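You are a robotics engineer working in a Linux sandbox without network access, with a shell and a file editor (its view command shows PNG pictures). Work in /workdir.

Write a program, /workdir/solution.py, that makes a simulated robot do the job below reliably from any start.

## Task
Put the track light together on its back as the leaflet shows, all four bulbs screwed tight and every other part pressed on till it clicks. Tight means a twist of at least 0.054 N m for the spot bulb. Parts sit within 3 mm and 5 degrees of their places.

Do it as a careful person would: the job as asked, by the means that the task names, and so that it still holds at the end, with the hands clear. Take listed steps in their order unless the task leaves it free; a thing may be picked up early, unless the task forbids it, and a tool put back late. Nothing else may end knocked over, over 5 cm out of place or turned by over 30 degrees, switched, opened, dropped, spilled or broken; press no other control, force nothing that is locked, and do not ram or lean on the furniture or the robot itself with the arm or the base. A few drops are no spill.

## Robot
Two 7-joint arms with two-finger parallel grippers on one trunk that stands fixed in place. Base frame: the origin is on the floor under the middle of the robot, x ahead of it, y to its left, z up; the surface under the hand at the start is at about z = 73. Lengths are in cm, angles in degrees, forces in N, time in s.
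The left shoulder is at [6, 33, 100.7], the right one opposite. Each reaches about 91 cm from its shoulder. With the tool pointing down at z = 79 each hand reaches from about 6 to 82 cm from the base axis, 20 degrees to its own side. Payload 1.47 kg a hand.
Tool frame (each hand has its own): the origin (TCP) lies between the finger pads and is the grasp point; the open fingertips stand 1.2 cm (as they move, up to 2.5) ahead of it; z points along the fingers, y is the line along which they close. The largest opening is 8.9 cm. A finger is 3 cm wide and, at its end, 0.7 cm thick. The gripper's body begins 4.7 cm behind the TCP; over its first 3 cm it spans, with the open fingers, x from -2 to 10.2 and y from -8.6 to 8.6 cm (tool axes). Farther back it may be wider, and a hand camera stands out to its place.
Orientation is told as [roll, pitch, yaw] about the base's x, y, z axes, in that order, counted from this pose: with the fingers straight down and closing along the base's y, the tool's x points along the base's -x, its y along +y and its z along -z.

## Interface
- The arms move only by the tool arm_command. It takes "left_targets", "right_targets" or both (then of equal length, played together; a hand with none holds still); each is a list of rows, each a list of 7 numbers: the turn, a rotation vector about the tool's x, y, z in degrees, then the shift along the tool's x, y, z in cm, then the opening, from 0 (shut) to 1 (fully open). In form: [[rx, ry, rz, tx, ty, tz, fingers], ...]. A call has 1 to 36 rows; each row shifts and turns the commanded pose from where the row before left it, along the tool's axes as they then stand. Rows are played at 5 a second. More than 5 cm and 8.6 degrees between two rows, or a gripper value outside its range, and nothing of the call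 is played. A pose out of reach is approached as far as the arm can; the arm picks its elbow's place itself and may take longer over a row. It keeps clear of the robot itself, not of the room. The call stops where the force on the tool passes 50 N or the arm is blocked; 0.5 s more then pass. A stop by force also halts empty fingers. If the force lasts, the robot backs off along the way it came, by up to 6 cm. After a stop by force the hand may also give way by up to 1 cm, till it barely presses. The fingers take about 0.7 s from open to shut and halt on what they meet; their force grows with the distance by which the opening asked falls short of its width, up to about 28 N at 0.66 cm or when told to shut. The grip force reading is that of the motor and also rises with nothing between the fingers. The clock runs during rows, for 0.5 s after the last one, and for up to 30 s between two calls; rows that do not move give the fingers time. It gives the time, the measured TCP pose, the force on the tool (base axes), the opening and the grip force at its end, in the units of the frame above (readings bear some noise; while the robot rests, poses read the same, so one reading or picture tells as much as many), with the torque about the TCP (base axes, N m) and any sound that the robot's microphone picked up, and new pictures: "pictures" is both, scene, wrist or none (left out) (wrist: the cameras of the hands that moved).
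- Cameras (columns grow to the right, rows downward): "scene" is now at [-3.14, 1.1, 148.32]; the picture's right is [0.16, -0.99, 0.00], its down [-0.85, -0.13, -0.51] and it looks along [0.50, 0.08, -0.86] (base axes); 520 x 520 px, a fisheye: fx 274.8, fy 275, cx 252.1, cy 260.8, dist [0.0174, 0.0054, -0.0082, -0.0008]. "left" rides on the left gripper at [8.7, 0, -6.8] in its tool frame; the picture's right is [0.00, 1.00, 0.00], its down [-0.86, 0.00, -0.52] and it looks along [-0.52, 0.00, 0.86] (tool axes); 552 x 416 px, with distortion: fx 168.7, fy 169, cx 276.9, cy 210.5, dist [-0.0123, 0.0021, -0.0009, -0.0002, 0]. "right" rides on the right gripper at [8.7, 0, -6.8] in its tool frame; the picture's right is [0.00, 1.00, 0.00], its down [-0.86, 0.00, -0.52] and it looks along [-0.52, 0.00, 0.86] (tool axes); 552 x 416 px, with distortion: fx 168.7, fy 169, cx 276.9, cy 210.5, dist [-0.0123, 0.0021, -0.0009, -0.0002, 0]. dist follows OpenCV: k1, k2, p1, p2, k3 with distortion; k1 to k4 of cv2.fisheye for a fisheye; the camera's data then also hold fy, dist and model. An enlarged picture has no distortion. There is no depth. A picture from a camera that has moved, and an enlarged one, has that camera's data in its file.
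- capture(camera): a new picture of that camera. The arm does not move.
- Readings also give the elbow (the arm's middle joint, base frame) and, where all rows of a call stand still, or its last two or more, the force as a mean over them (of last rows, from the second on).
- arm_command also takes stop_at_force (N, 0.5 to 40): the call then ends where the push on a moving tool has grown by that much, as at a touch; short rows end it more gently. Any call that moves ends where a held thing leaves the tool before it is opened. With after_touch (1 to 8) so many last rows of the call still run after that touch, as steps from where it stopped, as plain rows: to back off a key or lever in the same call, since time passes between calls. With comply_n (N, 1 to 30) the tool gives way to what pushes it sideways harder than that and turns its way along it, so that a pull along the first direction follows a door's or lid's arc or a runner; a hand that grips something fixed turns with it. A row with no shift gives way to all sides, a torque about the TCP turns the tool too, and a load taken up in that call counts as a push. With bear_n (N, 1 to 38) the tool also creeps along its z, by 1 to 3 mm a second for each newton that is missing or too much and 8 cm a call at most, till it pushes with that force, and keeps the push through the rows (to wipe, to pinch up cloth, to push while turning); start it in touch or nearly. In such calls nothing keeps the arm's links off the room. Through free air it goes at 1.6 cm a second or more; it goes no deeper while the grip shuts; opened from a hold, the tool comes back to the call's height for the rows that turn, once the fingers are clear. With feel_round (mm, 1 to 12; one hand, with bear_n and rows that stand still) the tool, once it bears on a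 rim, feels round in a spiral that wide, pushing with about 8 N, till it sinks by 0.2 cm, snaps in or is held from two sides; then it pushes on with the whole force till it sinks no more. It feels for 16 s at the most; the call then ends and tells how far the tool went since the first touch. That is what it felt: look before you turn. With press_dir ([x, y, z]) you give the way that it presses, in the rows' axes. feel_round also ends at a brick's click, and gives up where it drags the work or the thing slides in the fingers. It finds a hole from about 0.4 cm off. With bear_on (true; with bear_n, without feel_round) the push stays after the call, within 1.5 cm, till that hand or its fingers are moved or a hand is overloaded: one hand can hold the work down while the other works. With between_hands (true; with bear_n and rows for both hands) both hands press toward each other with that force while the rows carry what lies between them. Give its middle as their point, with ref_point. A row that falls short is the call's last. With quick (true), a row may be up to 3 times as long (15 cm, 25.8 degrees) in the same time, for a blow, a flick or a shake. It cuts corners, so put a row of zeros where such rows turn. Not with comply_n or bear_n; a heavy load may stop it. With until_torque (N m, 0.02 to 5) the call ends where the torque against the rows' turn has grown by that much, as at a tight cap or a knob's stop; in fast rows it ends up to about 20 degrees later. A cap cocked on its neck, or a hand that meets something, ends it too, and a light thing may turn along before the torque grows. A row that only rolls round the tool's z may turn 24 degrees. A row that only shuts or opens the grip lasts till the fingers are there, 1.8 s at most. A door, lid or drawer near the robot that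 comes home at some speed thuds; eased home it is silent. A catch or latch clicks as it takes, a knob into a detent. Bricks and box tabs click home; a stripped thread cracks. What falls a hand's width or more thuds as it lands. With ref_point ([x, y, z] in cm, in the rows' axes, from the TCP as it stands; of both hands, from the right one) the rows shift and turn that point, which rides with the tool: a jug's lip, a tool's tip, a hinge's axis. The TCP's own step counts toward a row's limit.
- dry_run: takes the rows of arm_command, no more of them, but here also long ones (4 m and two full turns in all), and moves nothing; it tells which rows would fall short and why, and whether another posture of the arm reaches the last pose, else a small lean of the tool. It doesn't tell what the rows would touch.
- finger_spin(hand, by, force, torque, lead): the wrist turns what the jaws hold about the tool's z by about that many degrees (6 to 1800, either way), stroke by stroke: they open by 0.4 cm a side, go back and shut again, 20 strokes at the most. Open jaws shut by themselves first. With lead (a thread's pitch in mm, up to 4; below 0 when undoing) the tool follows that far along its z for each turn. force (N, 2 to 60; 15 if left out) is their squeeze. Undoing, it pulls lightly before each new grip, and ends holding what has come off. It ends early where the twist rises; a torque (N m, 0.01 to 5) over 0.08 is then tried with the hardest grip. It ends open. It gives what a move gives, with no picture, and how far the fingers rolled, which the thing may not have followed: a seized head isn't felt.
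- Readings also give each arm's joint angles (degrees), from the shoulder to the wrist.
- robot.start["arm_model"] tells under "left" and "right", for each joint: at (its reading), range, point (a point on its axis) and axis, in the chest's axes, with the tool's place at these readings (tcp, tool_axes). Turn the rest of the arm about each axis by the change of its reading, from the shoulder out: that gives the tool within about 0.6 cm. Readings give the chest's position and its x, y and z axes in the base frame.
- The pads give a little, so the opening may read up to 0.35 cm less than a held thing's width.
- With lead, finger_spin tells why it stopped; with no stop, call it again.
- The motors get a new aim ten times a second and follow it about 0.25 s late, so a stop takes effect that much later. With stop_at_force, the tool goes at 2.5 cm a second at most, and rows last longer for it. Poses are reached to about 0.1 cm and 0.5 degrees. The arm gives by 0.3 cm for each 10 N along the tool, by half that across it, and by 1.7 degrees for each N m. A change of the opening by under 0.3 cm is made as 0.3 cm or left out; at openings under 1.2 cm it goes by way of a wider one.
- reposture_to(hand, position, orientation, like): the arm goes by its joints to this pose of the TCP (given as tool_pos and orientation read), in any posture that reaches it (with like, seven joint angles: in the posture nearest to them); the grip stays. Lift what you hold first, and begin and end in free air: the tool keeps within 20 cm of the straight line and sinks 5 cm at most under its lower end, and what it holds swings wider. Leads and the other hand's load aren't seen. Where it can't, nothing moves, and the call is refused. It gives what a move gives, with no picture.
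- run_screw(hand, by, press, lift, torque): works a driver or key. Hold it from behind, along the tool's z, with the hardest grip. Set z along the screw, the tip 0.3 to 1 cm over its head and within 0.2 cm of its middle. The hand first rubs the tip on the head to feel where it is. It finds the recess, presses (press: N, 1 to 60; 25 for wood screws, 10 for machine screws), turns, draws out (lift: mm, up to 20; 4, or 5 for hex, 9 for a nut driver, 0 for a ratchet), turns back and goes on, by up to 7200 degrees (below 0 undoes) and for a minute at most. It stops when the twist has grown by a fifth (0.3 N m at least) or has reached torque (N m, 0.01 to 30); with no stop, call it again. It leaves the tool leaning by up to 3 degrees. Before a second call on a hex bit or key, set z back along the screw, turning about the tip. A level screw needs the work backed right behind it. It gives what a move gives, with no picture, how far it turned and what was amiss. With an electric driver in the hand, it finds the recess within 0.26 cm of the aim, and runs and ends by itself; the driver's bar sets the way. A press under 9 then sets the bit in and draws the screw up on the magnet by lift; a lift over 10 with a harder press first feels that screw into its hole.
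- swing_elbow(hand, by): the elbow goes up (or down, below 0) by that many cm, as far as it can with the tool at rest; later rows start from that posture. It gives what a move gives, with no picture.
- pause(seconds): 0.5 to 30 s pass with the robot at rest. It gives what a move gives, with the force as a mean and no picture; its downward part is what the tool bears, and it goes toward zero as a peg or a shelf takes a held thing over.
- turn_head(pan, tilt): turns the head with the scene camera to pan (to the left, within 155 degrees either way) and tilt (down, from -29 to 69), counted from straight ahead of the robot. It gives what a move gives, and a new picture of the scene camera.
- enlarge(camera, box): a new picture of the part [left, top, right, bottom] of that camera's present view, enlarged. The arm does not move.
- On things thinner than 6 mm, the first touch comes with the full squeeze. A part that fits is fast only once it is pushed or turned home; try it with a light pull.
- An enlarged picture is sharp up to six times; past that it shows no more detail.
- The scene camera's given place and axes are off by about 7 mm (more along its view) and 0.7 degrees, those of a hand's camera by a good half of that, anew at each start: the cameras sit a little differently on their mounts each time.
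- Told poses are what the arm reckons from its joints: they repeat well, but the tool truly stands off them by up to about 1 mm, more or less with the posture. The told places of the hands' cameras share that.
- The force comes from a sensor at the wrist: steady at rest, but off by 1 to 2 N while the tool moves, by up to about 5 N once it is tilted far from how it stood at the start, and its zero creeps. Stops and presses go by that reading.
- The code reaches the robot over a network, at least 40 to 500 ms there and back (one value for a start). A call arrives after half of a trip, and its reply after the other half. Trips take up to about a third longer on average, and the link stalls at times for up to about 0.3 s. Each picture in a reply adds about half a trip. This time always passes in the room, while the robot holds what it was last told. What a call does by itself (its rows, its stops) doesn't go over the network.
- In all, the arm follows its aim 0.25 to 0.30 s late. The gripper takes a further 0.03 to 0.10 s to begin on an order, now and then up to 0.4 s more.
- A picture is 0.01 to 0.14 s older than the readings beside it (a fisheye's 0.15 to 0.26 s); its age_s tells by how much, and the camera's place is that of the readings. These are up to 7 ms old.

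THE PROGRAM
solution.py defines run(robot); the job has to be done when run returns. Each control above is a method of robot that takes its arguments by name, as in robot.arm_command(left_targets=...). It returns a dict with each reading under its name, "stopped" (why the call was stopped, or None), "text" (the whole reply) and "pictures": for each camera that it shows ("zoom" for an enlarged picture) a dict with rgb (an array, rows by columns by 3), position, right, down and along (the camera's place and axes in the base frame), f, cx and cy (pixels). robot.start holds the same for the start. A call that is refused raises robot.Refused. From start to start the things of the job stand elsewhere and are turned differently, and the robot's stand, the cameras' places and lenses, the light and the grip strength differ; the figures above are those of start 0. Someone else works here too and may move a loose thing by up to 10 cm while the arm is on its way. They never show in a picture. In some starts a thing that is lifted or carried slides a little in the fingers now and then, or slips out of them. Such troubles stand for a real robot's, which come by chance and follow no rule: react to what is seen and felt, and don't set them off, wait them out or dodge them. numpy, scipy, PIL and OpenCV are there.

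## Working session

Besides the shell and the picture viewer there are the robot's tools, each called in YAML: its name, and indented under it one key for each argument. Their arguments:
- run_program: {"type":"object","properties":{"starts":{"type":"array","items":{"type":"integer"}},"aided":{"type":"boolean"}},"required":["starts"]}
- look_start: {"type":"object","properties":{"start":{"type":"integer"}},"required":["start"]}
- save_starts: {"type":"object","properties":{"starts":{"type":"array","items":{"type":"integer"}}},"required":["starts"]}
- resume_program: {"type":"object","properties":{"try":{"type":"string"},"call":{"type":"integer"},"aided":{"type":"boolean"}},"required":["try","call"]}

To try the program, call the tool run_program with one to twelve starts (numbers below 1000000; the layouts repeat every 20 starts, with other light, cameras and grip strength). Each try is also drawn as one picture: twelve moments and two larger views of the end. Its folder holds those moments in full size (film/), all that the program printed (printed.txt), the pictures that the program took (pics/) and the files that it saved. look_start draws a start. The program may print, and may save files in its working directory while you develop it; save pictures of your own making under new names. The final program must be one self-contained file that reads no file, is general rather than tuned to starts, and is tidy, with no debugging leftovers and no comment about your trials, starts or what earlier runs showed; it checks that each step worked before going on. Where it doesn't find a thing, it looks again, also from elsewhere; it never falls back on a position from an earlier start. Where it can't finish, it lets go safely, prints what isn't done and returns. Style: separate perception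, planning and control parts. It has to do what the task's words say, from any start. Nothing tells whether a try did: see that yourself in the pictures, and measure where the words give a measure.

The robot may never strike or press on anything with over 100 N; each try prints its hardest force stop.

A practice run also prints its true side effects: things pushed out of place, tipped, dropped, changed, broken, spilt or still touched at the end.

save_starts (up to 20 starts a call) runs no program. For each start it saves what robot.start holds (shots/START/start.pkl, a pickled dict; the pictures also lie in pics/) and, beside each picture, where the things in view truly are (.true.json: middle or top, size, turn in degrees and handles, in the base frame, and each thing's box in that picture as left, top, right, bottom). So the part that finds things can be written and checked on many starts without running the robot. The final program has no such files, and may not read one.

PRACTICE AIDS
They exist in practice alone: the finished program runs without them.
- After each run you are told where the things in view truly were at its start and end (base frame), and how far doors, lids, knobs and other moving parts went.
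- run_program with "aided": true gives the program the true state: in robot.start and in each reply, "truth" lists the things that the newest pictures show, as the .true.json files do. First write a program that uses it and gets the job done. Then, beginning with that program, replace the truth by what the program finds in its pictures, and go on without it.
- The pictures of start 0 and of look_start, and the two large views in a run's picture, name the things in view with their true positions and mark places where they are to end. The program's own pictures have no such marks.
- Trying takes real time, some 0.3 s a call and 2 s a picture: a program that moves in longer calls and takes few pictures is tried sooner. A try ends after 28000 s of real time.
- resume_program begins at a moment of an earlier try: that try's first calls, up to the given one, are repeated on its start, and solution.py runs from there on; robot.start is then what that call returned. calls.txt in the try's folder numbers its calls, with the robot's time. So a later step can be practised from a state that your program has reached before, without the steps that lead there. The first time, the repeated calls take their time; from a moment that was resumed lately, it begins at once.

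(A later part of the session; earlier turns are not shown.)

run_program:
  starts: [0,1,2,3]

```text
start 0: the program ran to its end; ended at 103 s after 51 calls; force stops 0; side effects: none; picture: runs/014_start0/film.png
truly, at the start (base frame, cm): end stop middle [70.8, 39.2, 76.2], turned -90.0 degrees; track adapter middle [54.5, 25.7, 78.8], turned -90.0 degrees; track adapter middle [54.5, -13.3, 78.8], turned -90.0 degrees; track adapter middle [54.5, -22.3, 78.8], turned -90.0 degrees; end stop middle [70.8, -35.8, 76.2], turned -90.0 degrees; lamp holder middle [45.5, 16.9, 77.2], turned -90.0 degrees; lamp holder middle [45.5, -4.1, 77.2], turned -90.0 degrees; power connector middle [63.0, 39.2, 76.2], turned -90.0 degrees; lamp holder middle [45.5, -13.5, 77.2], turned -90.0 degrees; spot bulb middle [45.5, 35.2, 78.3], turned -90.0 degrees; connector cover middle [63.5, -36.6, 76.9], turned -90.0 degrees; spot bulb middle [45.5, -22.8, 78.3], turned -90.0 degrees; spot bulb middle [45.5, -31.8, 78.3], turned -90.0 degrees; lamp shade middle [54.5, 35.2, 77.7], turned -90.0 degrees; track adapter middle [54.5, 16.7, 78.8], turned -90.0 degrees; lamp shade middle [54.5, -3.8, 77.7], turned -90.0 degrees
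truly, at the end (base frame, cm): end stop middle [70.8, 39.2, 76.2], turned -90.0 degrees; track adapter middle [65.9, 24.2, 80.2], turned -90.0 degrees; track adapter middle [54.5, -13.3, 78.8], turned -90.0 degrees; track adapter middle [54.5, -22.3, 78.8], turned -90.0 degrees; end stop middle [70.8, -35.8, 76.2], turned -90.0 degrees; lamp holder middle [46.5, 17.0, 77.2], turned -90.0 degrees; lamp holder middle [45.5, -4.1, 77.2], turned -90.0 degrees; power connector middle [63.0, 39.2, 76.2], turned -90.0 degrees; lamp holder middle [45.5, -13.5, 77.2], turned -90.0 degrees; spot bulb middle [45.5, 35.2, 78.3], turned -90.0 degrees; connector cover middle [63.5, -36.6, 76.9], turned -90.0 degrees; spot bulb middle [45.5, -22.8, 78.3], turned -90.0 degrees; spot bulb middle [45.5, -31.8, 78.3], turned -90.0 degrees; lamp shade middle [54.5, 35.2, 77.7], turned -90.0 degrees; track adapter middle [54.5, 16.7, 78.8], turned -90.0 degrees; lamp shade middle [54.5, -3.8, 77.7], turned -90.0 degrees
gripped [54.52, 25.74, 78.9] [-0.2, -0.3, 90.0] F [-0.3, -0.7, 0.2] Tz 0.0 w 3.2 t 14.3
down [66.0, 24.25, 81.26] [0.4, -0.1, 90.0] F [0.1, -0.3, 0.1] Tz 0.01 w 3.2 t 24.6 stopped in row 6 (left hand): the force on the tool changed by as much as was asked; the commanded pose now lies on the row's line, as far along as the tool got
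bear [65.95, 24.25, 80.31] [-0.4, -0.2, 90.0] F [-2.1, -0.3, 22.4] Tz 0.04 w 3.2 t 27.6 heard: snap
open [65.95, 24.25, 80.32] [-0.4, -0.2, 90.0] F [-0.1, -0.4, -0.2] Tz 0.0 w 4.79 t 29.9
gripped [45.5, 16.9, 78.79] [0.1, 0.1, 89.9] F [-0.1, -0.3, 0.1] Tz 0.0 w 5.62 t 40.4
[45.5 16.9 94. ] [45.57, 16.94, 93.42] [0.1, 0.3, 89.8] F [-0.1, -0.2, 0.0] Tz 0.0 w 0.0 t 43.0 stopped in row 4 (left hand): the held thing left the tool; the commanded pose is now the measured one
down [66.0, 24.25, 86.63] [-0.1, 0.2, 89.9] F [-1.0, -0.2, 1.2] Tz 0.0 w 0.0 t 49.0 stopped in row 10 (left hand): the force on the tool changed by as much as was asked; the commanded pose now lies on the row's line, as far along as the tool got
bear [66.12, 24.23, 86.63] [-0.9, 0.1, 89.9] F [-3.8, 0.1, 25.4] Tz 0.0 w 0.0 t 52.1
open [66.19, 24.25, 86.61] [-0.8, 0.1, 89.9] F [-0.2, -0.6, 0.2] Tz 0.0 w 7.2 t 54.5
gripped [45.49, 26.19, 82.34] [-0.1, -0.1, 90.0] F [-0.4, -0.6, 0.3] Tz 0.0 w 4.64 t 66.8
down [66.11, 24.16, 91.82] [0.4, 0.5, 90.0] F [-0.1, 0.0, -0.2] Tz 0.0 w 4.64 t 79.5
spin 0.09 [66.12, 24.3, 91.46] [0.3, 0.1, -149.9] F [0.0, 0.1, 0.2] Tz 0.01 w 0.0 t 98.8 fingers rolled: 60.0 strokes: 1 stopped: the grip shut on nothing
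spin 0.15 [66.12, 24.3, 91.46] [0.3, 0.1, -149.9] F [-0.1, 0.2, 0.2] Tz 0.0 w 0.0 t 101.0 fingers rolled: 0.0 strokes: 0 stopped: the jaws are shut, and hold nothing
spin 0.25 [66.12, 24.3, 91.46] [0.3, 0.1, -149.9] F [0.1, 0.2, 0.0] Tz 0.0 w 0.0 t 103.1 fingers rolled: 0.0 strokes: 0 stopped: the jaws are shut, and hold nothing

start 1: the program ran to its end; ended at 121 s after 50 calls; force stops 0; side effects: none; picture: runs/014_start1/film.png
truly, at the start (base frame, cm): end stop middle [70.8, 39.2, 76.2], turned -90.0 degrees; track adapter middle [54.5, 25.7, 78.8], turned -90.0 degrees; track adapter middle [54.5, -13.3, 78.8], turned -90.0 degrees; track adapter middle [54.5, -22.3, 78.8], turned -90.0 degrees; end stop middle [70.8, -35.8, 76.2], turned -90.0 degrees; lamp holder middle [45.5, 16.9, 77.2], turned -90.0 degrees; lamp holder middle [45.5, -4.1, 77.2], turned -90.0 degrees; power connector middle [63.0, 39.2, 76.2], turned -90.0 degrees; lamp holder middle [45.5, -13.5, 77.2], turned -90.0 degrees; spot bulb middle [45.5, 35.2, 78.3], turned -90.0 degrees; connector cover middle [63.5, -36.6, 76.9], turned -90.0 degrees; spot bulb middle [45.5, -22.8, 78.3], turned -90.0 degrees; spot bulb middle [45.5, -31.8, 78.3], turned -90.0 degrees; lamp shade middle [54.5, 35.2, 77.7], turned -90.0 degrees; track adapter middle [54.5, 16.7, 78.8], turned -90.0 degrees; lamp shade middle [54.5, -3.8, 77.7], turned -90.0 degrees
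truly, at the end (base frame, cm): end stop middle [70.8, 39.2, 76.2], turned -90.0 degrees; track adapter middle [66.0, 24.2, 80.2], turned -90.0 degrees; track adapter middle [54.5, -13.3, 78.8], turned -90.0 degrees; track adapter middle [54.5, -22.3, 78.8], turned -90.0 degrees; end stop middle [70.8, -35.8, 76.2], turned -90.0 degrees; lamp holder middle [60.0, 13.0, 77.2], turned 147.0 degrees; lamp holder middle [45.5, -4.1, 77.2], turned -90.0 degrees; power connector middle [63.0, 39.2, 76.2], turned -90.0 degrees; lamp holder middle [45.5, -13.5, 77.2], turned -90.0 degrees; spot bulb middle [45.5, 35.2, 78.3], turned -90.0 degrees; connector cover middle [63.5, -36.6, 76.9], turned -90.0 degrees; spot bulb middle [45.5, -22.8, 78.3], turned -90.0 degrees; spot bulb middle [45.5, -31.8, 78.3], turned -90.0 degrees; lamp shade middle [54.5, 35.2, 77.7], turned -90.0 degrees; track adapter middle [54.6, 16.8, 78.8], turned -89.0 degrees; lamp shade middle [54.5, -3.8, 77.7], turned -90.0 degrees
gripped [54.49, 25.69, 78.97] [-0.2, -0.1, 89.9] F [-0.2, 0.1, 0.1] Tz 0.01 w 3.2 t 13.0
down [65.97, 24.22, 81.21] [-0.2, -0.1, 89.9] F [0.7, -0.2, -1.6] Tz 0.0 w 3.2 t 20.6 stopped in row 5 (left hand): the force on the tool changed by as much as was asked; the commanded pose now lies on the row's line, as far along as the tool got
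bear [65.98, 24.2, 80.33] [-0.5, -0.1, 89.9] F [-5.2, 1.3, 25.2] Tz -0.03 w 3.2 t 23.8 heard: snap
open [65.97, 24.22, 80.24] [-0.5, -0.1, 89.9] F [-0.1, 0.2, 0.2] Tz 0.01 w 4.81 t 25.7
gripped [45.47, 16.94, 78.79] [-0.1, 0.1, 90.2] F [0.2, -0.2, 0.1] Tz 0.01 w 4.49 t 37.6
down [65.95, 24.2, 86.33] [-0.1, 0.0, 89.7] F [-0.3, -0.1, 0.2] Tz 0.0 w 1.4 t 51.8 stopped in row 10 (left hand): the held thing left the tool; the commanded pose is now the measured one
bear [66.11, 24.21, 86.56] [-1.2, 0.1, 89.7] F [-3.7, 1.0, 25.0] Tz 0.0 w 0.0 t 54.9
open [66.02, 24.2, 86.59] [-0.8, 0.0, 89.7] F [-0.1, -0.1, -0.1] Tz 0.01 w 7.15 t 57.7
gripped [45.57, 26.26, 82.41] [-0.1, -0.1, 89.9] F [-0.2, -0.1, 0.1] Tz 0.0 w 4.65 t 71.8
down [66.1, 24.17, 91.75] [0.0, 0.3, 90.4] F [-0.2, 0.1, 0.0] Tz 0.01 w 4.65 t 85.4
spin 0.12 [66.11, 24.16, 91.49] [0.3, 0.1, -169.8] F [0.0, 0.4, 0.3] Tz 0.01 w 0.0 t 116.5 fingers rolled: 260.0 strokes: 2 stopped: the grip shut on nothing
spin 0.4 [66.11, 24.16, 91.49] [0.3, 0.1, -169.8] F [0.1, 0.5, 0.4] Tz 0.01 w 0.0 t 118.8 fingers rolled: 0.0 strokes: 0 stopped: the jaws are shut, and hold nothing
spin 0.8 [66.11, 24.16, 91.49] [0.3, 0.1, -169.8] F [0.1, 0.4, 0.4] Tz 0.01 w 0.0 t 121.1 fingers rolled: 0.0 strokes: 0 stopped: the jaws are shut, and hold nothing

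start 2: the program ran to its end; ended at 144 s after 71 calls; force stops 0; side effects: tl bulb1 is still touched; picture: runs/014_start2/film.png
truly, at the start (base frame, cm): end stop middle [70.8, 39.2, 76.2], turned -90.0 degrees; track adapter middle [54.5, 25.7, 78.8], turned -90.0 degrees; track adapter middle [54.5, -13.3, 78.8], turned -90.0 degrees; track adapter middle [54.5, -22.3, 78.8], turned -90.0 degrees; end stop middle [70.8, -35.8, 76.2], turned -90.0 degrees; lamp holder middle [45.5, 16.9, 77.2], turned -90.0 degrees; lamp holder middle [45.5, -4.1, 77.2], turned -90.0 degrees; power connector middle [63.0, 39.2, 76.2], turned -90.0 degrees; lamp holder middle [45.5, -13.5, 77.2], turned -90.0 degrees; spot bulb middle [45.5, 35.2, 78.3], turned -90.0 degrees; connector cover middle [63.5, -36.6, 76.9], turned -90.0 degrees; spot bulb middle [45.5, -22.8, 78.3], turned -90.0 degrees; spot bulb middle [45.5, -31.8, 78.3], turned -90.0 degrees; lamp shade middle [54.5, 35.2, 77.7], turned -90.0 degrees; track adapter middle [54.5, 16.7, 78.8], turned -90.0 degrees; lamp shade middle [54.5, -3.8, 77.7], turned -90.0 degrees
truly, at the end (base frame, cm): end stop middle [70.8, 39.2, 76.2], turned -90.0 degrees; track adapter middle [66.1, 24.2, 80.2], turned -90.0 degrees; track adapter middle [54.5, -13.3, 78.8], turned -90.0 degrees; track adapter middle [54.5, -22.3, 78.8], turned -90.0 degrees; end stop middle [70.8, -35.8, 76.2], turned -90.0 degrees; lamp holder middle [66.1, 24.2, 85.2], turned 155.0 degrees; lamp holder middle [45.5, -4.1, 77.2], turned -90.0 degrees; power connector middle [63.0, 39.2, 76.2], turned -90.0 degrees; lamp holder middle [45.5, -13.5, 77.2], turned -90.0 degrees; spot bulb middle [45.5, 35.2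, 78.3], turned -90.0 degrees; connector cover middle [63.5, -36.6, 76.9], turned -90.0 degrees; spot bulb middle [45.5, -22.8, 78.3], turned -90.0 degrees; spot bulb middle [45.5, -31.8, 78.3], turned -90.0 degrees; lamp shade middle [54.5, 35.2, 77.7], turned -90.0 degrees; track adapter middle [54.5, 16.7, 78.8], turned -90.0 degrees; lamp shade middle [54.5, -3.8, 77.7], turned -90.0 degrees
66.12, 24.21, 93.03] [-0.2, 0.3, 119.7] F [-0.4, 0.8, 2.4] Tz 0.03 w 4.6 t 88.8
[9.1, 28.3, -1.1, 84.9, 0.7, 66.5, -52.4] [0.01, 0.02, 0.03]
turn [65.99, 24.24, 92.91] [-0.4, -0.3, 19.6] F [-1.1, 0.7, 4.5] Tz 0.03 w 4.6 t 91.5
[-4.1, 28.8, 15.9, 85.5, -8.0, 66.3, -147.3] [0.0, 0.15, 0.03]
back [66.03, 24.24, 92.72] [0.0, -0.5, -40.2] F [0.1, 0.3, 0.2] Tz 0.01 w 4.55 t 97.8
turn [66.07, 24.27, 92.62] [0.1, -0.2, -140.4] F [-1.2, 0.2, 3.3] Tz 0.03 w 4.55 t 100.6
[19.7, 29.3, -14.9, 84.9, 8.1, 66.8, 43.0] [-0.01, 0.1, 0.03]
turn [66.13, 24.24, 92.52] [0.0, -0.2, 119.7] F [-1.5, 0.2, 3.5] Tz 0.01 w 4.55 t 103.3
[6.8, 28.9, 1.9, 84.8, -1.1, 66.5, -51.3] [0.0, 0.07, 0.01]
turn [66.12, 24.21, 92.41] [0.0, -0.1, 19.5] F [-1.2, 0.2, 3.1] Tz 0.02 w 4.55 t 106.8
[-6.1, 29.9, 18.8, 85.0, -10.2, 66.7, -146.1] [-0.03, 0.11, 0.02]
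back [66.04, 24.25, 92.17] [-0.1, 0.1, -40.0] F [-0.4, 0.3, 0.3] Tz 0.0 w 4.6 t 113.2
turn [66.1, 24.22, 92.05] [-0.4, 0.3, -140.1] F [0.0, 0.7, 4.1] Tz 0.02 w 4.6 t 115.9
[18.4, 29.6, -12.8, 85.3, 6.4, 66.0, 44.4] [0.04, 0.0, 0.02]
turn [66.09, 24.2, 91.93] [0.0, 0.0, 119.9] F [-0.6, -1.0, 3.4] Tz 0.09 w 4.6 t 118.6
[5.1, 29.0, 4.2, 85.7, -2.3, 65.4, -50.5] [-0.01, -0.04, 0.09]
turn [66.06, 24.21, 91.92] [-0.1, 0.2, 19.8] F [-1.1, -0.4, 3.2] Tz 0.09 w 4.6 t 122.1
[-8.0, 30.6, 21.2, 85.3, -11.4, 66.5, -145.1] [-0.03, 0.01, 0.09]
back [66.1, 24.25, 91.75] [-0.1, 0.4, -40.1] F [-0.6, 0.3, 0.1] Tz 0.02 w 4.6 t 128.0
creep [66.1, 24.25, 91.75] [-0.1, 0.3, -41.9] F [-0.4, 0.1, 0.2] Tz 0.09 w 4.6 t 129.3
creep [66.1, 24.26, 91.75] [-0.1, 0.3, -43.8] F [-0.7, 0.1, 2.4] Tz 0.09 w 4.6 t 130.6
creep [66.1, 24.25, 91.75] [-0.1, 0.3, -45.8] F [-0.3, 0.3, 0.4] Tz 0.1 w 4.6 t 131.9
creep [66.1, 24.25, 91.75] [-0.1, 0.3, -47.9] F [-0.3, 0.3, 0.3] Tz 0.09 w 4.6 t 133.2
creep [66.09, 24.25, 91.75] [-0.1, 0.3, -50.1] F [-0.2, 0.2, 0.4] Tz 0.09 w 4.6 t 134.5
creep [66.09, 24.25, 91.75] [-0.1, 0.3, -52.2] F [-0.4, -0.1, 0.2] Tz 0.09 w 4.6 t 135.8
creep [66.09, 24.26, 91.75] [-0.1, 0.3, -54.2] F [-0.3, -0.1, 0.4] Tz 0.08 w 4.6 t 137.1
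creep [66.09, 24.26, 91.75] [-0.2, 0.2, -56.0] F [-0.5, 0.0, 0.1] Tz 0.09 w 4.6 t 138.4
creep [66.09, 24.26, 91.75] [-0.2, 0.2, -58.0] F [-0.2, 0.1, 0.2] Tz 0.09 w 4.6 t 139.9
creep [66.09, 24.26, 91.75] [-0.2, 0.2, -59.9] F [0.0, 0.1, 0.0] Tz 0.09 w 4.6 t 141.2
creep [66.09, 24.26, 91.75] [-0.2, 0.2, -62.0] F [-0.4, 0.0, 0.3] Tz 0.1 w 4.6 t 142.5
creep [66.09, 24.26, 91.75] [-0.2, 0.2, -63.9] F [-0.2, 0.1, 0.2] Tz 0.09 w 4.6 t 143.8

start 3: the program ran to its end; ended at 143 s after 67 calls; force stops 0; side effects: tl bulb1 is still touched; picture: runs/014_start3/film.png
truly, at the start (base frame, cm): end stop middle [70.8, 39.2, 76.2], turned -90.0 degrees; track adapter middle [54.5, 25.7, 78.8], turned -90.0 degrees; track adapter middle [54.5, -13.3, 78.8], turned -90.0 degrees; track adapter middle [54.5, -22.3, 78.8], turned -90.0 degrees; end stop middle [70.8, -35.8, 76.2], turned -90.0 degrees; lamp holder middle [45.5, 16.9, 77.2], turned -90.0 degrees; lamp holder middle [45.5, -4.1, 77.2], turned -90.0 degrees; power connector middle [63.0, 39.2, 76.2], turned -90.0 degrees; lamp holder middle [45.5, -13.5, 77.2], turned -90.0 degrees; spot bulb middle [45.5, 35.2, 78.3], turned -90.0 degrees; connector cover middle [63.5, -36.6, 76.9], turned -90.0 degrees; spot bulb middle [45.5, -22.8, 78.3], turned -90.0 degrees; spot bulb middle [45.5, -31.8, 78.3], turned -90.0 degrees; lamp shade middle [54.5, 35.2, 77.7], turned -90.0 degrees; track adapter middle [54.5, 16.7, 78.8], turned -90.0 degrees; lamp shade middle [54.5, -3.8, 77.7], turned -90.0 degrees
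truly, at the end (base frame, cm): end stop middle [70.8, 39.2, 76.2], turned -90.0 degrees; track adapter middle [66.0, 24.2, 80.2], turned -90.0 degrees; track adapter middle [54.5, -13.3, 78.8], turned -90.0 degrees; track adapter middle [54.5, -22.3, 78.8], turned -90.0 degrees; end stop middle [70.8, -35.8, 76.2], turned -90.0 degrees; lamp holder middle [66.0, 24.2, 85.2], turned -109.0 degrees; lamp holder middle [45.5, -4.1, 77.2], turned -90.0 degrees; power connector middle [63.0, 39.2, 76.2], turned -90.0 degrees; lamp holder middle [45.5, -13.5, 77.2], turned -90.0 degrees; spot bulb middle [45.5, 35.2, 78.3], turned -90.0 degrees; connector cover middle [63.5, -36.6, 76.9], turned -90.0 degrees; spot bulb middle [45.5, -22.8, 78.3], turned -90.0 degrees; spot bulb middle [45.5, -31.8, 78.3], turned -90.0 degrees; lamp shade middle [54.5, 35.2, 77.7], turned -90.0 degrees; track adapter middle [54.5, 16.7, 78.8], turned -90.0 degrees; lamp shade middle [54.5, -3.8, 77.7], turned -90.0 degrees
d; the commanded pose now lies on the row's line, as far along as the tool got
bear [66.06, 24.22, 86.56] [-1.1, 0.2, 89.8] F [-3.5, 1.7, 22.8] Tz 0.01 w 5.6 t 63.2 heard: snap
open [66.02, 24.22, 86.55] [-1.1, 0.2, 89.8] F [-0.2, -0.1, 0.1] Tz 0.0 w 7.2 t 65.8
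gripped [45.5, 26.22, 82.37] [-0.4, -0.2, 89.9] F [-1.0, 0.0, 2.5] Tz 0.0 w 4.64 t 81.9
pre [66.02, 24.3, 98.05] [0.3, 0.0, -40.3] F [-0.3, 0.1, -0.4] Tz 0.0 w 4.64 t 90.6
down [66.07, 24.16, 93.12] [-0.2, 0.5, -40.4] F [-0.1, 0.0, 0.2] Tz 0.0 w 4.64 t 99.5 stopped in row 12 (left hand): the force on the tool changed by as much as was asked; the commanded pose now lies on the row's line, as far along as the tool got
turn [66.04, 24.16, 92.82] [0.0, -0.1, 19.5] F [-0.8, 0.4, 3.7] Tz 0.03 w 4.64 t 103.8
[-5.1, 29.4, 17.5, 84.9, -9.2, 67.1, -146.6] [0.03, 0.04, 0.03]
back [66.06, 24.19, 92.64] [-0.1, -0.2, -40.2] F [-0.3, -0.1, 0.0] Tz 0.0 w 4.61 t 110.4
turn [66.01, 24.19, 92.36] [0.1, -0.7, 19.5] F [-0.5, 0.3, 2.9] Tz 0.02 w 4.61 t 114.9
[-6.8, 29.4, 19.7, 86.2, -11.0, 65.7, -145.5] [0.06, 0.08, 0.02]
back [66.04, 24.23, 92.15] [0.7, -0.3, -40.1] F [-0.2, -0.1, 0.3] Tz 0.01 w 4.61 t 121.0
turn [66.04, 24.15, 92.05] [0.1, 0.3, -153.7] F [0.0, 0.1, 0.3] Tz -0.05 w 4.61 t 123.5 stopped in row 8 (left hand): the torque grew by the amount asked; the commanded pose is now the measured one
[14.4, 28.7, -7.7, 86.2, 4.0, 65.1, 32.3] [-0.01, -0.04, -0.05]
creep [66.03, 24.15, 92.05] [0.1, 0.3, -155.4] F [-0.1, 0.0, 0.2] Tz 0.08 w 4.61 t 125.1
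creep [66.03, 24.16, 92.05] [0.2, 0.3, -157.5] F [-0.5, -0.2, 0.1] Tz 0.07 w 4.61 t 126.6
creep [66.03, 24.16, 92.05] [0.2, 0.3, -159.4] F [-0.5, 0.0, -0.1] Tz 0.07 w 4.61 t 128.2
creep [66.03, 24.16, 92.05] [0.2, 0.3, -161.4] F [-0.2, -0.1, 0.3] Tz 0.07 w 4.61 t 129.8
creep [66.03, 24.16, 92.05] [0.2, 0.2, -163.4] F [-0.1, 0.1, 0.1] Tz 0.07 w 4.61 t 131.4
creep [66.03, 24.16, 92.05] [0.2, 0.2, -165.7] F [-0.3, -0.1, 0.2] Tz 0.07 w 4.61 t 133.0
creep [66.02, 24.17, 92.05] [0.2, 0.2, -167.7] F [-0.1, -0.2, 0.1] Tz 0.08 w 4.61 t 134.6
creep [66.02, 24.17, 92.05] [0.2, 0.2, -169.4] F [-0.2, -0.2, 0.1] Tz 0.08 w 4.61 t 136.1
creep [66.02, 24.17, 92.05] [0.2, 0.2, -171.4] F [-0.2, 0.0, -0.2] Tz 0.07 w 4.61 t 137.7
creep [66.02, 24.17, 92.05] [0.2, 0.2, -173.6] F [-0.4, 0.2, 0.2] Tz 0.08 w 4.61 t 139.3
creep [66.02, 24.17, 92.05] [0.2, 0.2, -175.5] F [-0.2, 0.2, 0.4] Tz 0.08 w 4.61 t 140.8
creep [66.02, 24.17, 92.05] [0.2, 0.2, -177.4] F [-0.2, 0.1, 0.1] Tz 0.07 w 4.61 t 142.4
```

```bash
cd /workdir; for r in runs/01[4-7]_*; do echo $r; sed 's/: the force on the tool changed.*//; s/the commanded pose.*//' $r/printed.txt | cut -c1-200; done
```

```text
runs/014_start0
gripped [54.52, 25.74, 78.9] [-0.2, -0.3, 90.0] F [-0.3, -0.7, 0.2] Tz 0.0 w 3.2 t 14.3
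down [66.0, 24.25, 81.26] [0.4, -0.1, 90.0] F [0.1, -0.3, 0.1] Tz 0.01 w 3.2 t 24.6 stopped in row 6 (left hand)
bear [65.95, 24.25, 80.31] [-0.4, -0.2, 90.0] F [-2.1, -0.3, 22.4] Tz 0.04 w 3.2 t 27.6 heard: snap
open [65.95, 24.25, 80.32] [-0.4, -0.2, 90.0] F [-0.1, -0.4, -0.2] Tz 0.0 w 4.79 t 29.9
gripped [45.5, 16.9, 78.79] [0.1, 0.1, 89.9] F [-0.1, -0.3, 0.1] Tz 0.0 w 5.62 t 40.4
[45.5 16.9 94. ] [45.57, 16.94, 93.42] [0.1, 0.3, 89.8] F [-0.1, -0.2, 0.0] Tz 0.0 w 0.0 t 43.0 stopped in row 4 (left hand): the held thing left the tool; 
down [66.0, 24.25, 86.63] [-0.1, 0.2, 89.9] F [-1.0, -0.2, 1.2] Tz 0.0 w 0.0 t 49.0 stopped in row 10 (left hand)
bear [66.12, 24.23, 86.63] [-0.9, 0.1, 89.9] F [-3.8, 0.1, 25.4] Tz 0.0 w 0.0 t 52.1
open [66.19, 24.25, 86.61] [-0.8, 0.1, 89.9] F [-0.2, -0.6, 0.2] Tz 0.0 w 7.2 t 54.5
gripped [45.49, 26.19, 82.34] [-0.1, -0.1, 90.0] F [-0.4, -0.6, 0.3] Tz 0.0 w 4.64 t 66.8
down [66.11, 24.16, 91.82] [0.4, 0.5, 90.0] F [-0.1, 0.0, -0.2] Tz 0.0 w 4.64 t 79.5
spin 0.09 [66.12, 24.3, 91.46] [0.3, 0.1, -149.9] F [0.0, 0.1, 0.2] Tz 0.01 w 0.0 t 98.8 fingers rolled: 60.0 strokes: 1 stopped: the grip shut on nothing
spin 0.15 [66.12, 24.3, 91.46] [0.3, 0.1, -149.9] F [-0.1, 0.2, 0.2] Tz 0.0 w 0.0 t 101.0 fingers rolled: 0.0 strokes: 0 stopped: the jaws are shut, and hold nothing
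spin 0.25 [66.12, 24.3, 91.46] [0.3, 0.1, -149.9] F [0.1, 0.2, 0.0] Tz 0.0 w 0.0 t 103.1 fingers rolled: 0.0 strokes: 0 stopped: the jaws are shut, and hold nothing
runs/014_start1
gripped [54.49, 25.69, 78.97] [-0.2, -0.1, 89.9] F [-0.2, 0.1, 0.1] Tz 0.01 w 3.2 t 13.0
down [65.97, 24.22, 81.21] [-0.2, -0.1, 89.9] F [0.7, -0.2, -1.6] Tz 0.0 w 3.2 t 20.6 stopped in row 5 (left hand)
bear [65.98, 24.2, 80.33] [-0.5, -0.1, 89.9] F [-5.2, 1.3, 25.2] Tz -0.03 w 3.2 t 23.8 heard: snap
open [65.97, 24.22, 80.24] [-0.5, -0.1, 89.9] F [-0.1, 0.2, 0.2] Tz 0.01 w 4.81 t 25.7
gripped [45.47, 16.94, 78.79] [-0.1, 0.1, 90.2] F [0.2, -0.2, 0.1] Tz 0.01 w 4.49 t 37.6
down [65.95, 24.2, 86.33] [-0.1, 0.0, 89.7] F [-0.3, -0.1, 0.2] Tz 0.0 w 1.4 t 51.8 stopped in row 10 (left hand): the held thing left the tool; 
bear [66.11, 24.21, 86.56] [-1.2, 0.1, 89.7] F [-3.7, 1.0, 25.0] Tz 0.0 w 0.0 t 54.9
open [66.02, 24.2, 86.59] [-0.8, 0.0, 89.7] F [-0.1, -0.1, -0.1] Tz 0.01 w 7.15 t 57.7
gripped [45.57, 26.26, 82.41] [-0.1, -0.1, 89.9] F [-0.2, -0.1, 0.1] Tz 0.0 w 4.65 t 71.8
down [66.1, 24.17, 91.75] [0.0, 0.3, 90.4] F [-0.2, 0.1, 0.0] Tz 0.01 w 4.65 t 85.4
spin 0.12 [66.11, 24.16, 91.49] [0.3, 0.1, -169.8] F [0.0, 0.4, 0.3] Tz 0.01 w 0.0 t 116.5 fingers rolled: 260.0 strokes: 2 stopped: the grip shut on nothing
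spin 0.4 [66.11, 24.16, 91.49] [0.3, 0.1, -169.8] F [0.1, 0.5, 0.4] Tz 0.01 w 0.0 t 118.8 fingers rolled: 0.0 strokes: 0 stopped: the jaws are shut, and hold nothing
spin 0.8 [66.11, 24.16, 91.49] [0.3, 0.1, -169.8] F [0.1, 0.4, 0.4] Tz 0.01 w 0.0 t 121.1 fingers rolled: 0.0 strokes: 0 stopped: the jaws are shut, and hold nothing
runs/014_start2
gripped [54.49, 25.71, 78.99] [0.2, 0.0, 89.8] F [-0.2, 0.2, 0.1] Tz 0.02 w 3.19 t 15.7
down [65.99, 24.2, 81.29] [0.2, 0.0, 89.9] F [0.4, 0.3, -0.9] Tz 0.02 w 3.19 t 23.1 stopped in row 5 (left hand)
bear [65.98, 24.2, 80.35] [-0.2, 0.0, 89.9] F [-3.5, 1.3, 24.3] Tz 0.0 w 3.19 t 26.2 heard: snap
open [65.97, 24.2, 80.35] [-0.2, 0.0, 89.9] F [-0.1, 0.1, 0.0] Tz 0.01 w 4.8 t 28.5
gripped [45.49, 16.9, 78.78] [0.1, 0.1, 90.3] F [-0.1, 0.1, 0.1] Tz 0.02 w 5.61 t 39.3
down [65.98, 24.21, 87.58] [-0.4, 0.0, 90.3] F [0.3, 0.1, -1.0] Tz 0.01 w 5.61 t 51.2 stopped in row 7 (left hand)
bear [66.11, 24.18, 86.73] [-0.4, -0.3, 90.3] F [-4.0, 0.7, 24.0] Tz 0.02 w 5.61 t 54.3 heard: snap
open [66.09, 24.19, 86.72] [-0.1, -0.3, 90.3] F [-0.2, 0.2, 0.2] Tz 0.01 w 7.19 t 56.6
gripped [45.55, 26.19, 82.36] [0.1, -0.2, 90.3] F [-0.1, 0.1, 0.2] Tz 0.01 w 4.64 t 70.0
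pre [66.13, 24.21, 98.04] [0.1, -0.2, -40.0] F [0.0, 0.5, 0.0] Tz 0.01 w 4.6 t 77.6
down [66.12, 24.2, 94.33] [0.2, -0.2, -40.1] F [0.1, 0.2, -0.6] Tz 0.02 w 4.6 t 83.3 stopped in row 9 (left hand)
turn [66.08, 24.28, 93.13] [0.0, 0.2, -140.2] F [-0.8, 2.3, 2.2] Tz 0.03 w 4.6 t 86.1
[22.3, 29.4, -18.3, 84.6, 9.5, 67.4, 42.4] [0.2, 0.09, 0.03]
turn [66.12, 24.21, 93.03] [-0.2, 0.3, 119.7] F [-0.4, 0.8, 2.4] Tz 0.03 w 4.6 t 88.8
[9.1, 28.3, -1.1, 84.9, 0.7, 66.5, -52.4] [0.01, 0.02, 0.03]
turn [65.99, 24.24, 92.91] [-0.4, -0.3, 19.6] F [-1.1, 0.7, 4.5] Tz 0.03 w 4.6 t 91.5
[-4.1, 28.8, 15.9, 85.5, -8.0, 66.3, -147.3] [0.0, 0.15, 0.03]
back [66.03, 24.24, 92.72] [0.0, -0.5, -40.2] F [0.1, 0.3, 0.2] Tz 0.01 w 4.55 t 97.8
turn [66.07, 24.27, 92.62] [0.1, -0.2, -140.4] F [-1.2, 0.2, 3.3] Tz 0.03 w 4.55 t 100.6
[19.7, 29.3, -14.9, 84.9, 8.1, 66.8, 43.0] [-0.01, 0.1, 0.03]
turn [66.13, 24.24, 92.52] [0.0, -0.2, 119.7] F [-1.5, 0.2, 3.5] Tz 0.01 w 4.55 t 103.3
[6.8, 28.9, 1.9, 84.8, -1.1, 66.5, -51.3] [0.0, 0.07, 0.01]
turn [66.12, 24.21, 92.41] [0.0, -0.1, 19.5] F [-1.2, 0.2, 3.1] Tz 0.02 w 4.55 t 106.8
[-6.1, 29.9, 18.8, 85.0, -10.2, 66.7, -146.1] [-0.03, 0.11, 0.02]
back [66.04, 24.25, 92.17] [-0.1, 0.1, -40.0] F [-0.4, 0.3, 0.3] Tz 0.0 w 4.6 t 113.2
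turn [66.1, 24.22, 92.05] [-0.4, 0.3, -140.1] F [0.0, 0.7, 4.1] Tz 0.02 w 4.6 t 115.9
[18.4, 29.6, -12.8, 85.3, 6.4, 66.0, 44.4] [0.04, 0.0, 0.02]
turn [66.09, 24.2, 91.93] [0.0, 0.0, 119.9] F [-0.6, -1.0, 3.4] Tz 0.09 w 4.6 t 118.6
[5.1, 29.0, 4.2, 85.7, -2.3, 65.4, -50.5] [-0.01, -0.04, 0.09]
turn [66.06, 24.21, 91.92] [-0.1, 0.2, 19.8] F [-1.1, -0.4, 3.2] Tz 0.09 w 4.6 t 122.1
[-8.0, 30.6, 21.2, 85.3, -11.4, 66.5, -145.1] [-0.03, 0.01, 0.09]
back [66.1, 24.25, 91.75] [-0.1, 0.4, -40.1] F [-0.6, 0.3, 0.1] Tz 0.02 w 4.6 t 128.0
creep [66.1, 24.25, 91.75] [-0.1, 0.3, -41.9] F [-0.4, 0.1, 0.2] Tz 0.09 w 4.6 t 129.3
creep [66.1, 24.26, 91.75] [-0.1, 0.3, -43.8] F [-0.7, 0.1, 2.4] Tz 0.09 w 4.6 t 130.6
creep [66.1, 24.25, 91.75] [-0.1, 0.3, -45.8] F [-0.3, 0.3, 0.4] Tz 0.1 w 4.6 t 131.9
creep [66.1, 24.25, 91.75] [-0.1, 0.3, -47.9] F [-0.3, 0.3, 0.3] Tz 0.09 w 4.6 t 133.2
creep [66.09, 24.25, 91.75] [-0.1, 0.3, -50.1] F [-0.2, 0.2, 0.4] Tz 0.09 w 4.6 t 134.5
creep [66.09, 24.25, 91.75] [-0.1, 0.3, -52.2] F [-0.4, -0.1, 0.2] Tz 0.09 w 4.6 t 135.8
creep [66.09, 24.26, 91.75] [-0.1, 0.3, -54.2] F [-0.3, -0.1, 0.4] Tz 0.08 w 4.6 t 137.1
creep [66.09, 24.26, 91.75] [-0.2, 0.2, -56.0] F [-0.5, 0.0, 0.1] Tz 0.09 w 4.6 t 138.4
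creep [66.09, 24.26, 91.75] [-0.2, 0.2, -58.0] F [-0.2, 0.1, 0.2] Tz 0.09 w 4.6 t 139.9
creep [66.09, 24.26, 91.75] [-0.2, 0.2, -59.9] F [0.0, 0.1, 0.0] Tz 0.09 w 4.6 t 141.2
creep [66.09, 24.26, 91.75] [-0.2, 0.2, -62.0] F [-0.4, 0.0, 0.3] Tz 0.1 w 4.6 t 142.5
creep [66.09, 24.26, 91.75] [-0.2, 0.2, -63.9] F [-0.2, 0.1, 0.2] Tz 0.09 w 4.6 t 143.8
runs/014_start3
gripped [54.5, 25.67, 78.99] [0.0, -0.2, 89.9] F [-0.2, 0.1, -0.1] Tz 0.0 w 3.2 t 14.2
down [65.98, 24.2, 81.25] [0.0, -0.2, 89.9] F [0.9, -0.5, -0.5] Tz 0.0 w 3.2 t 27.1 stopped in row 5 (left hand)
bear [65.96, 24.18, 80.38] [-0.4, -0.2, 90.0] F [-2.6, 0.5, 23.6] Tz -0.01 w 3.2 t 30.6 heard: snap
open [65.96, 24.18, 80.39] [-0.3, -0.2, 90.0] F [-0.4, -0.2, 0.2] Tz 0.0 w 4.8 t 33.4
gripped [45.54, 16.9, 78.73] [0.1, 0.0, 89.8] F [-0.2, 0.2, 0.2] Tz -0.01 w 5.6 t 50.3
down [66.0, 24.27, 87.65] [0.1, -0.1, 89.9] F [0.0, 1.8, -1.2] Tz 0.01 w 5.6 t 59.9 stopped in row 7 (left hand)
bear [66.06, 24.22, 86.56] [-1.1, 0.2, 89.8] F [-3.5, 1.7, 22.8] Tz 0.01 w 5.6 t 63.2 heard: snap
open [66.02, 24.22, 86.55] [-1.1, 0.2, 89.8] F [-0.2, -0.1, 0.1] Tz 0.0 w 7.2 t 65.8
gripped [45.5, 26.22, 82.37] [-0.4, -0.2, 89.9] F [-1.0, 0.0, 2.5] Tz 0.0 w 4.64 t 81.9
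pre [66.02, 24.3, 98.05] [0.3, 0.0, -40.3] F [-0.3, 0.1, -0.4] Tz 0.0 w 4.64 t 90.6
down [66.07, 24.16, 93.12] [-0.2, 0.5, -40.4] F [-0.1, 0.0, 0.2] Tz 0.0 w 4.64 t 99.5 stopped in row 12 (left hand)
turn [66.04, 24.16, 92.82] [0.0, -0.1, 19.5] F [-0.8, 0.4, 3.7] Tz 0.03 w 4.64 t 103.8
[-5.1, 29.4, 17.5, 84.9, -9.2, 67.1, -146.6] [0.03, 0.04, 0.03]
back [66.06, 24.19, 92.64] [-0.1, -0.2, -40.2] F [-0.3, -0.1, 0.0] Tz 0.0 w 4.61 t 110.4
turn [66.01, 24.19, 92.36] [0.1, -0.7, 19.5] F [-0.5, 0.3, 2.9] Tz 0.02 w 4.61 t 114.9
[-6.8, 29.4, 19.7, 86.2, -11.0, 65.7, -145.5] [0.06, 0.08, 0.02]
back [66.04, 24.23, 92.15] [0.7, -0.3, -40.1] F [-0.2, -0.1, 0.3] Tz 0.01 w 4.61 t 121.0
turn [66.04, 24.15, 92.05] [0.1, 0.3, -153.7] F [0.0, 0.1, 0.3] Tz -0.05 w 4.61 t 123.5 stopped in row 8 (left hand): the torque grew by the amount asked; 
[14.4, 28.7, -7.7, 86.2, 4.0, 65.1, 32.3] [-0.01, -0.04, -0.05]
creep [66.03, 24.15, 92.05] [0.1, 0.3, -155.4] F [-0.1, 0.0, 0.2] Tz 0.08 w 4.61 t 125.1
creep [66.03, 24.16, 92.05] [0.2, 0.3, -157.5] F [-0.5, -0.2, 0.1] Tz 0.07 w 4.61 t 126.6
creep [66.03, 24.16, 92.05] [0.2, 0.3, -159.4] F [-0.5, 0.0, -0.1] Tz 0.07 w 4.61 t 128.2
creep [66.03, 24.16, 92.05] [0.2, 0.3, -161.4] F [-0.2, -0.1, 0.3] Tz 0.07 w 4.61 t 129.8
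creep [66.03, 24.16, 92.05] [0.2, 0.2, -163.4] F [-0.1, 0.1, 0.1] Tz 0.07 w 4.61 t 131.4
creep [66.03, 24.16, 92.05] [0.2, 0.2, -165.7] F [-0.3, -0.1, 0.2] Tz 0.07 w 4.61 t 133.0
creep [66.02, 24.17, 92.05] [0.2, 0.2, -167.7] F [-0.1, -0.2, 0.1] Tz 0.08 w 4.61 t 134.6
creep [66.02, 24.17, 92.05] [0.2, 0.2, -169.4] F [-0.2, -0.2, 0.1] Tz 0.08 w 4.61 t 136.1
creep [66.02, 24.17, 92.05] [0.2, 0.2, -171.4] F [-0.2, 0.0, -0.2] Tz 0.07 w 4.61 t 137.7
creep [66.02, 24.17, 92.05] [0.2, 0.2, -173.6] F [-0.4, 0.2, 0.2] Tz 0.08 w 4.61 t 139.3
creep [66.02, 24.17, 92.05] [0.2, 0.2, -175.5] F [-0.2, 0.2, 0.4] Tz 0.08 w 4.61 t 140.8
creep [66.02, 24.17, 92.05] [0.2, 0.2, -177.4] F [-0.2, 0.1, 0.1] Tz 0.07 w 4.61 t 142.4
```

```bash
cd /workdir; ls dev runs | head -80
```

```text
dev:
base.py
cal0.py
exp.py
kin.py
meas.py
mont.py

runs:
002_start1
003_start0
004_start0
005_start0
006_start0
007_start0
008_start0
009_start0
010_start0
011_start0
012_start0
013_start0
014_start0
014_start1
014_start2
014_start3
```

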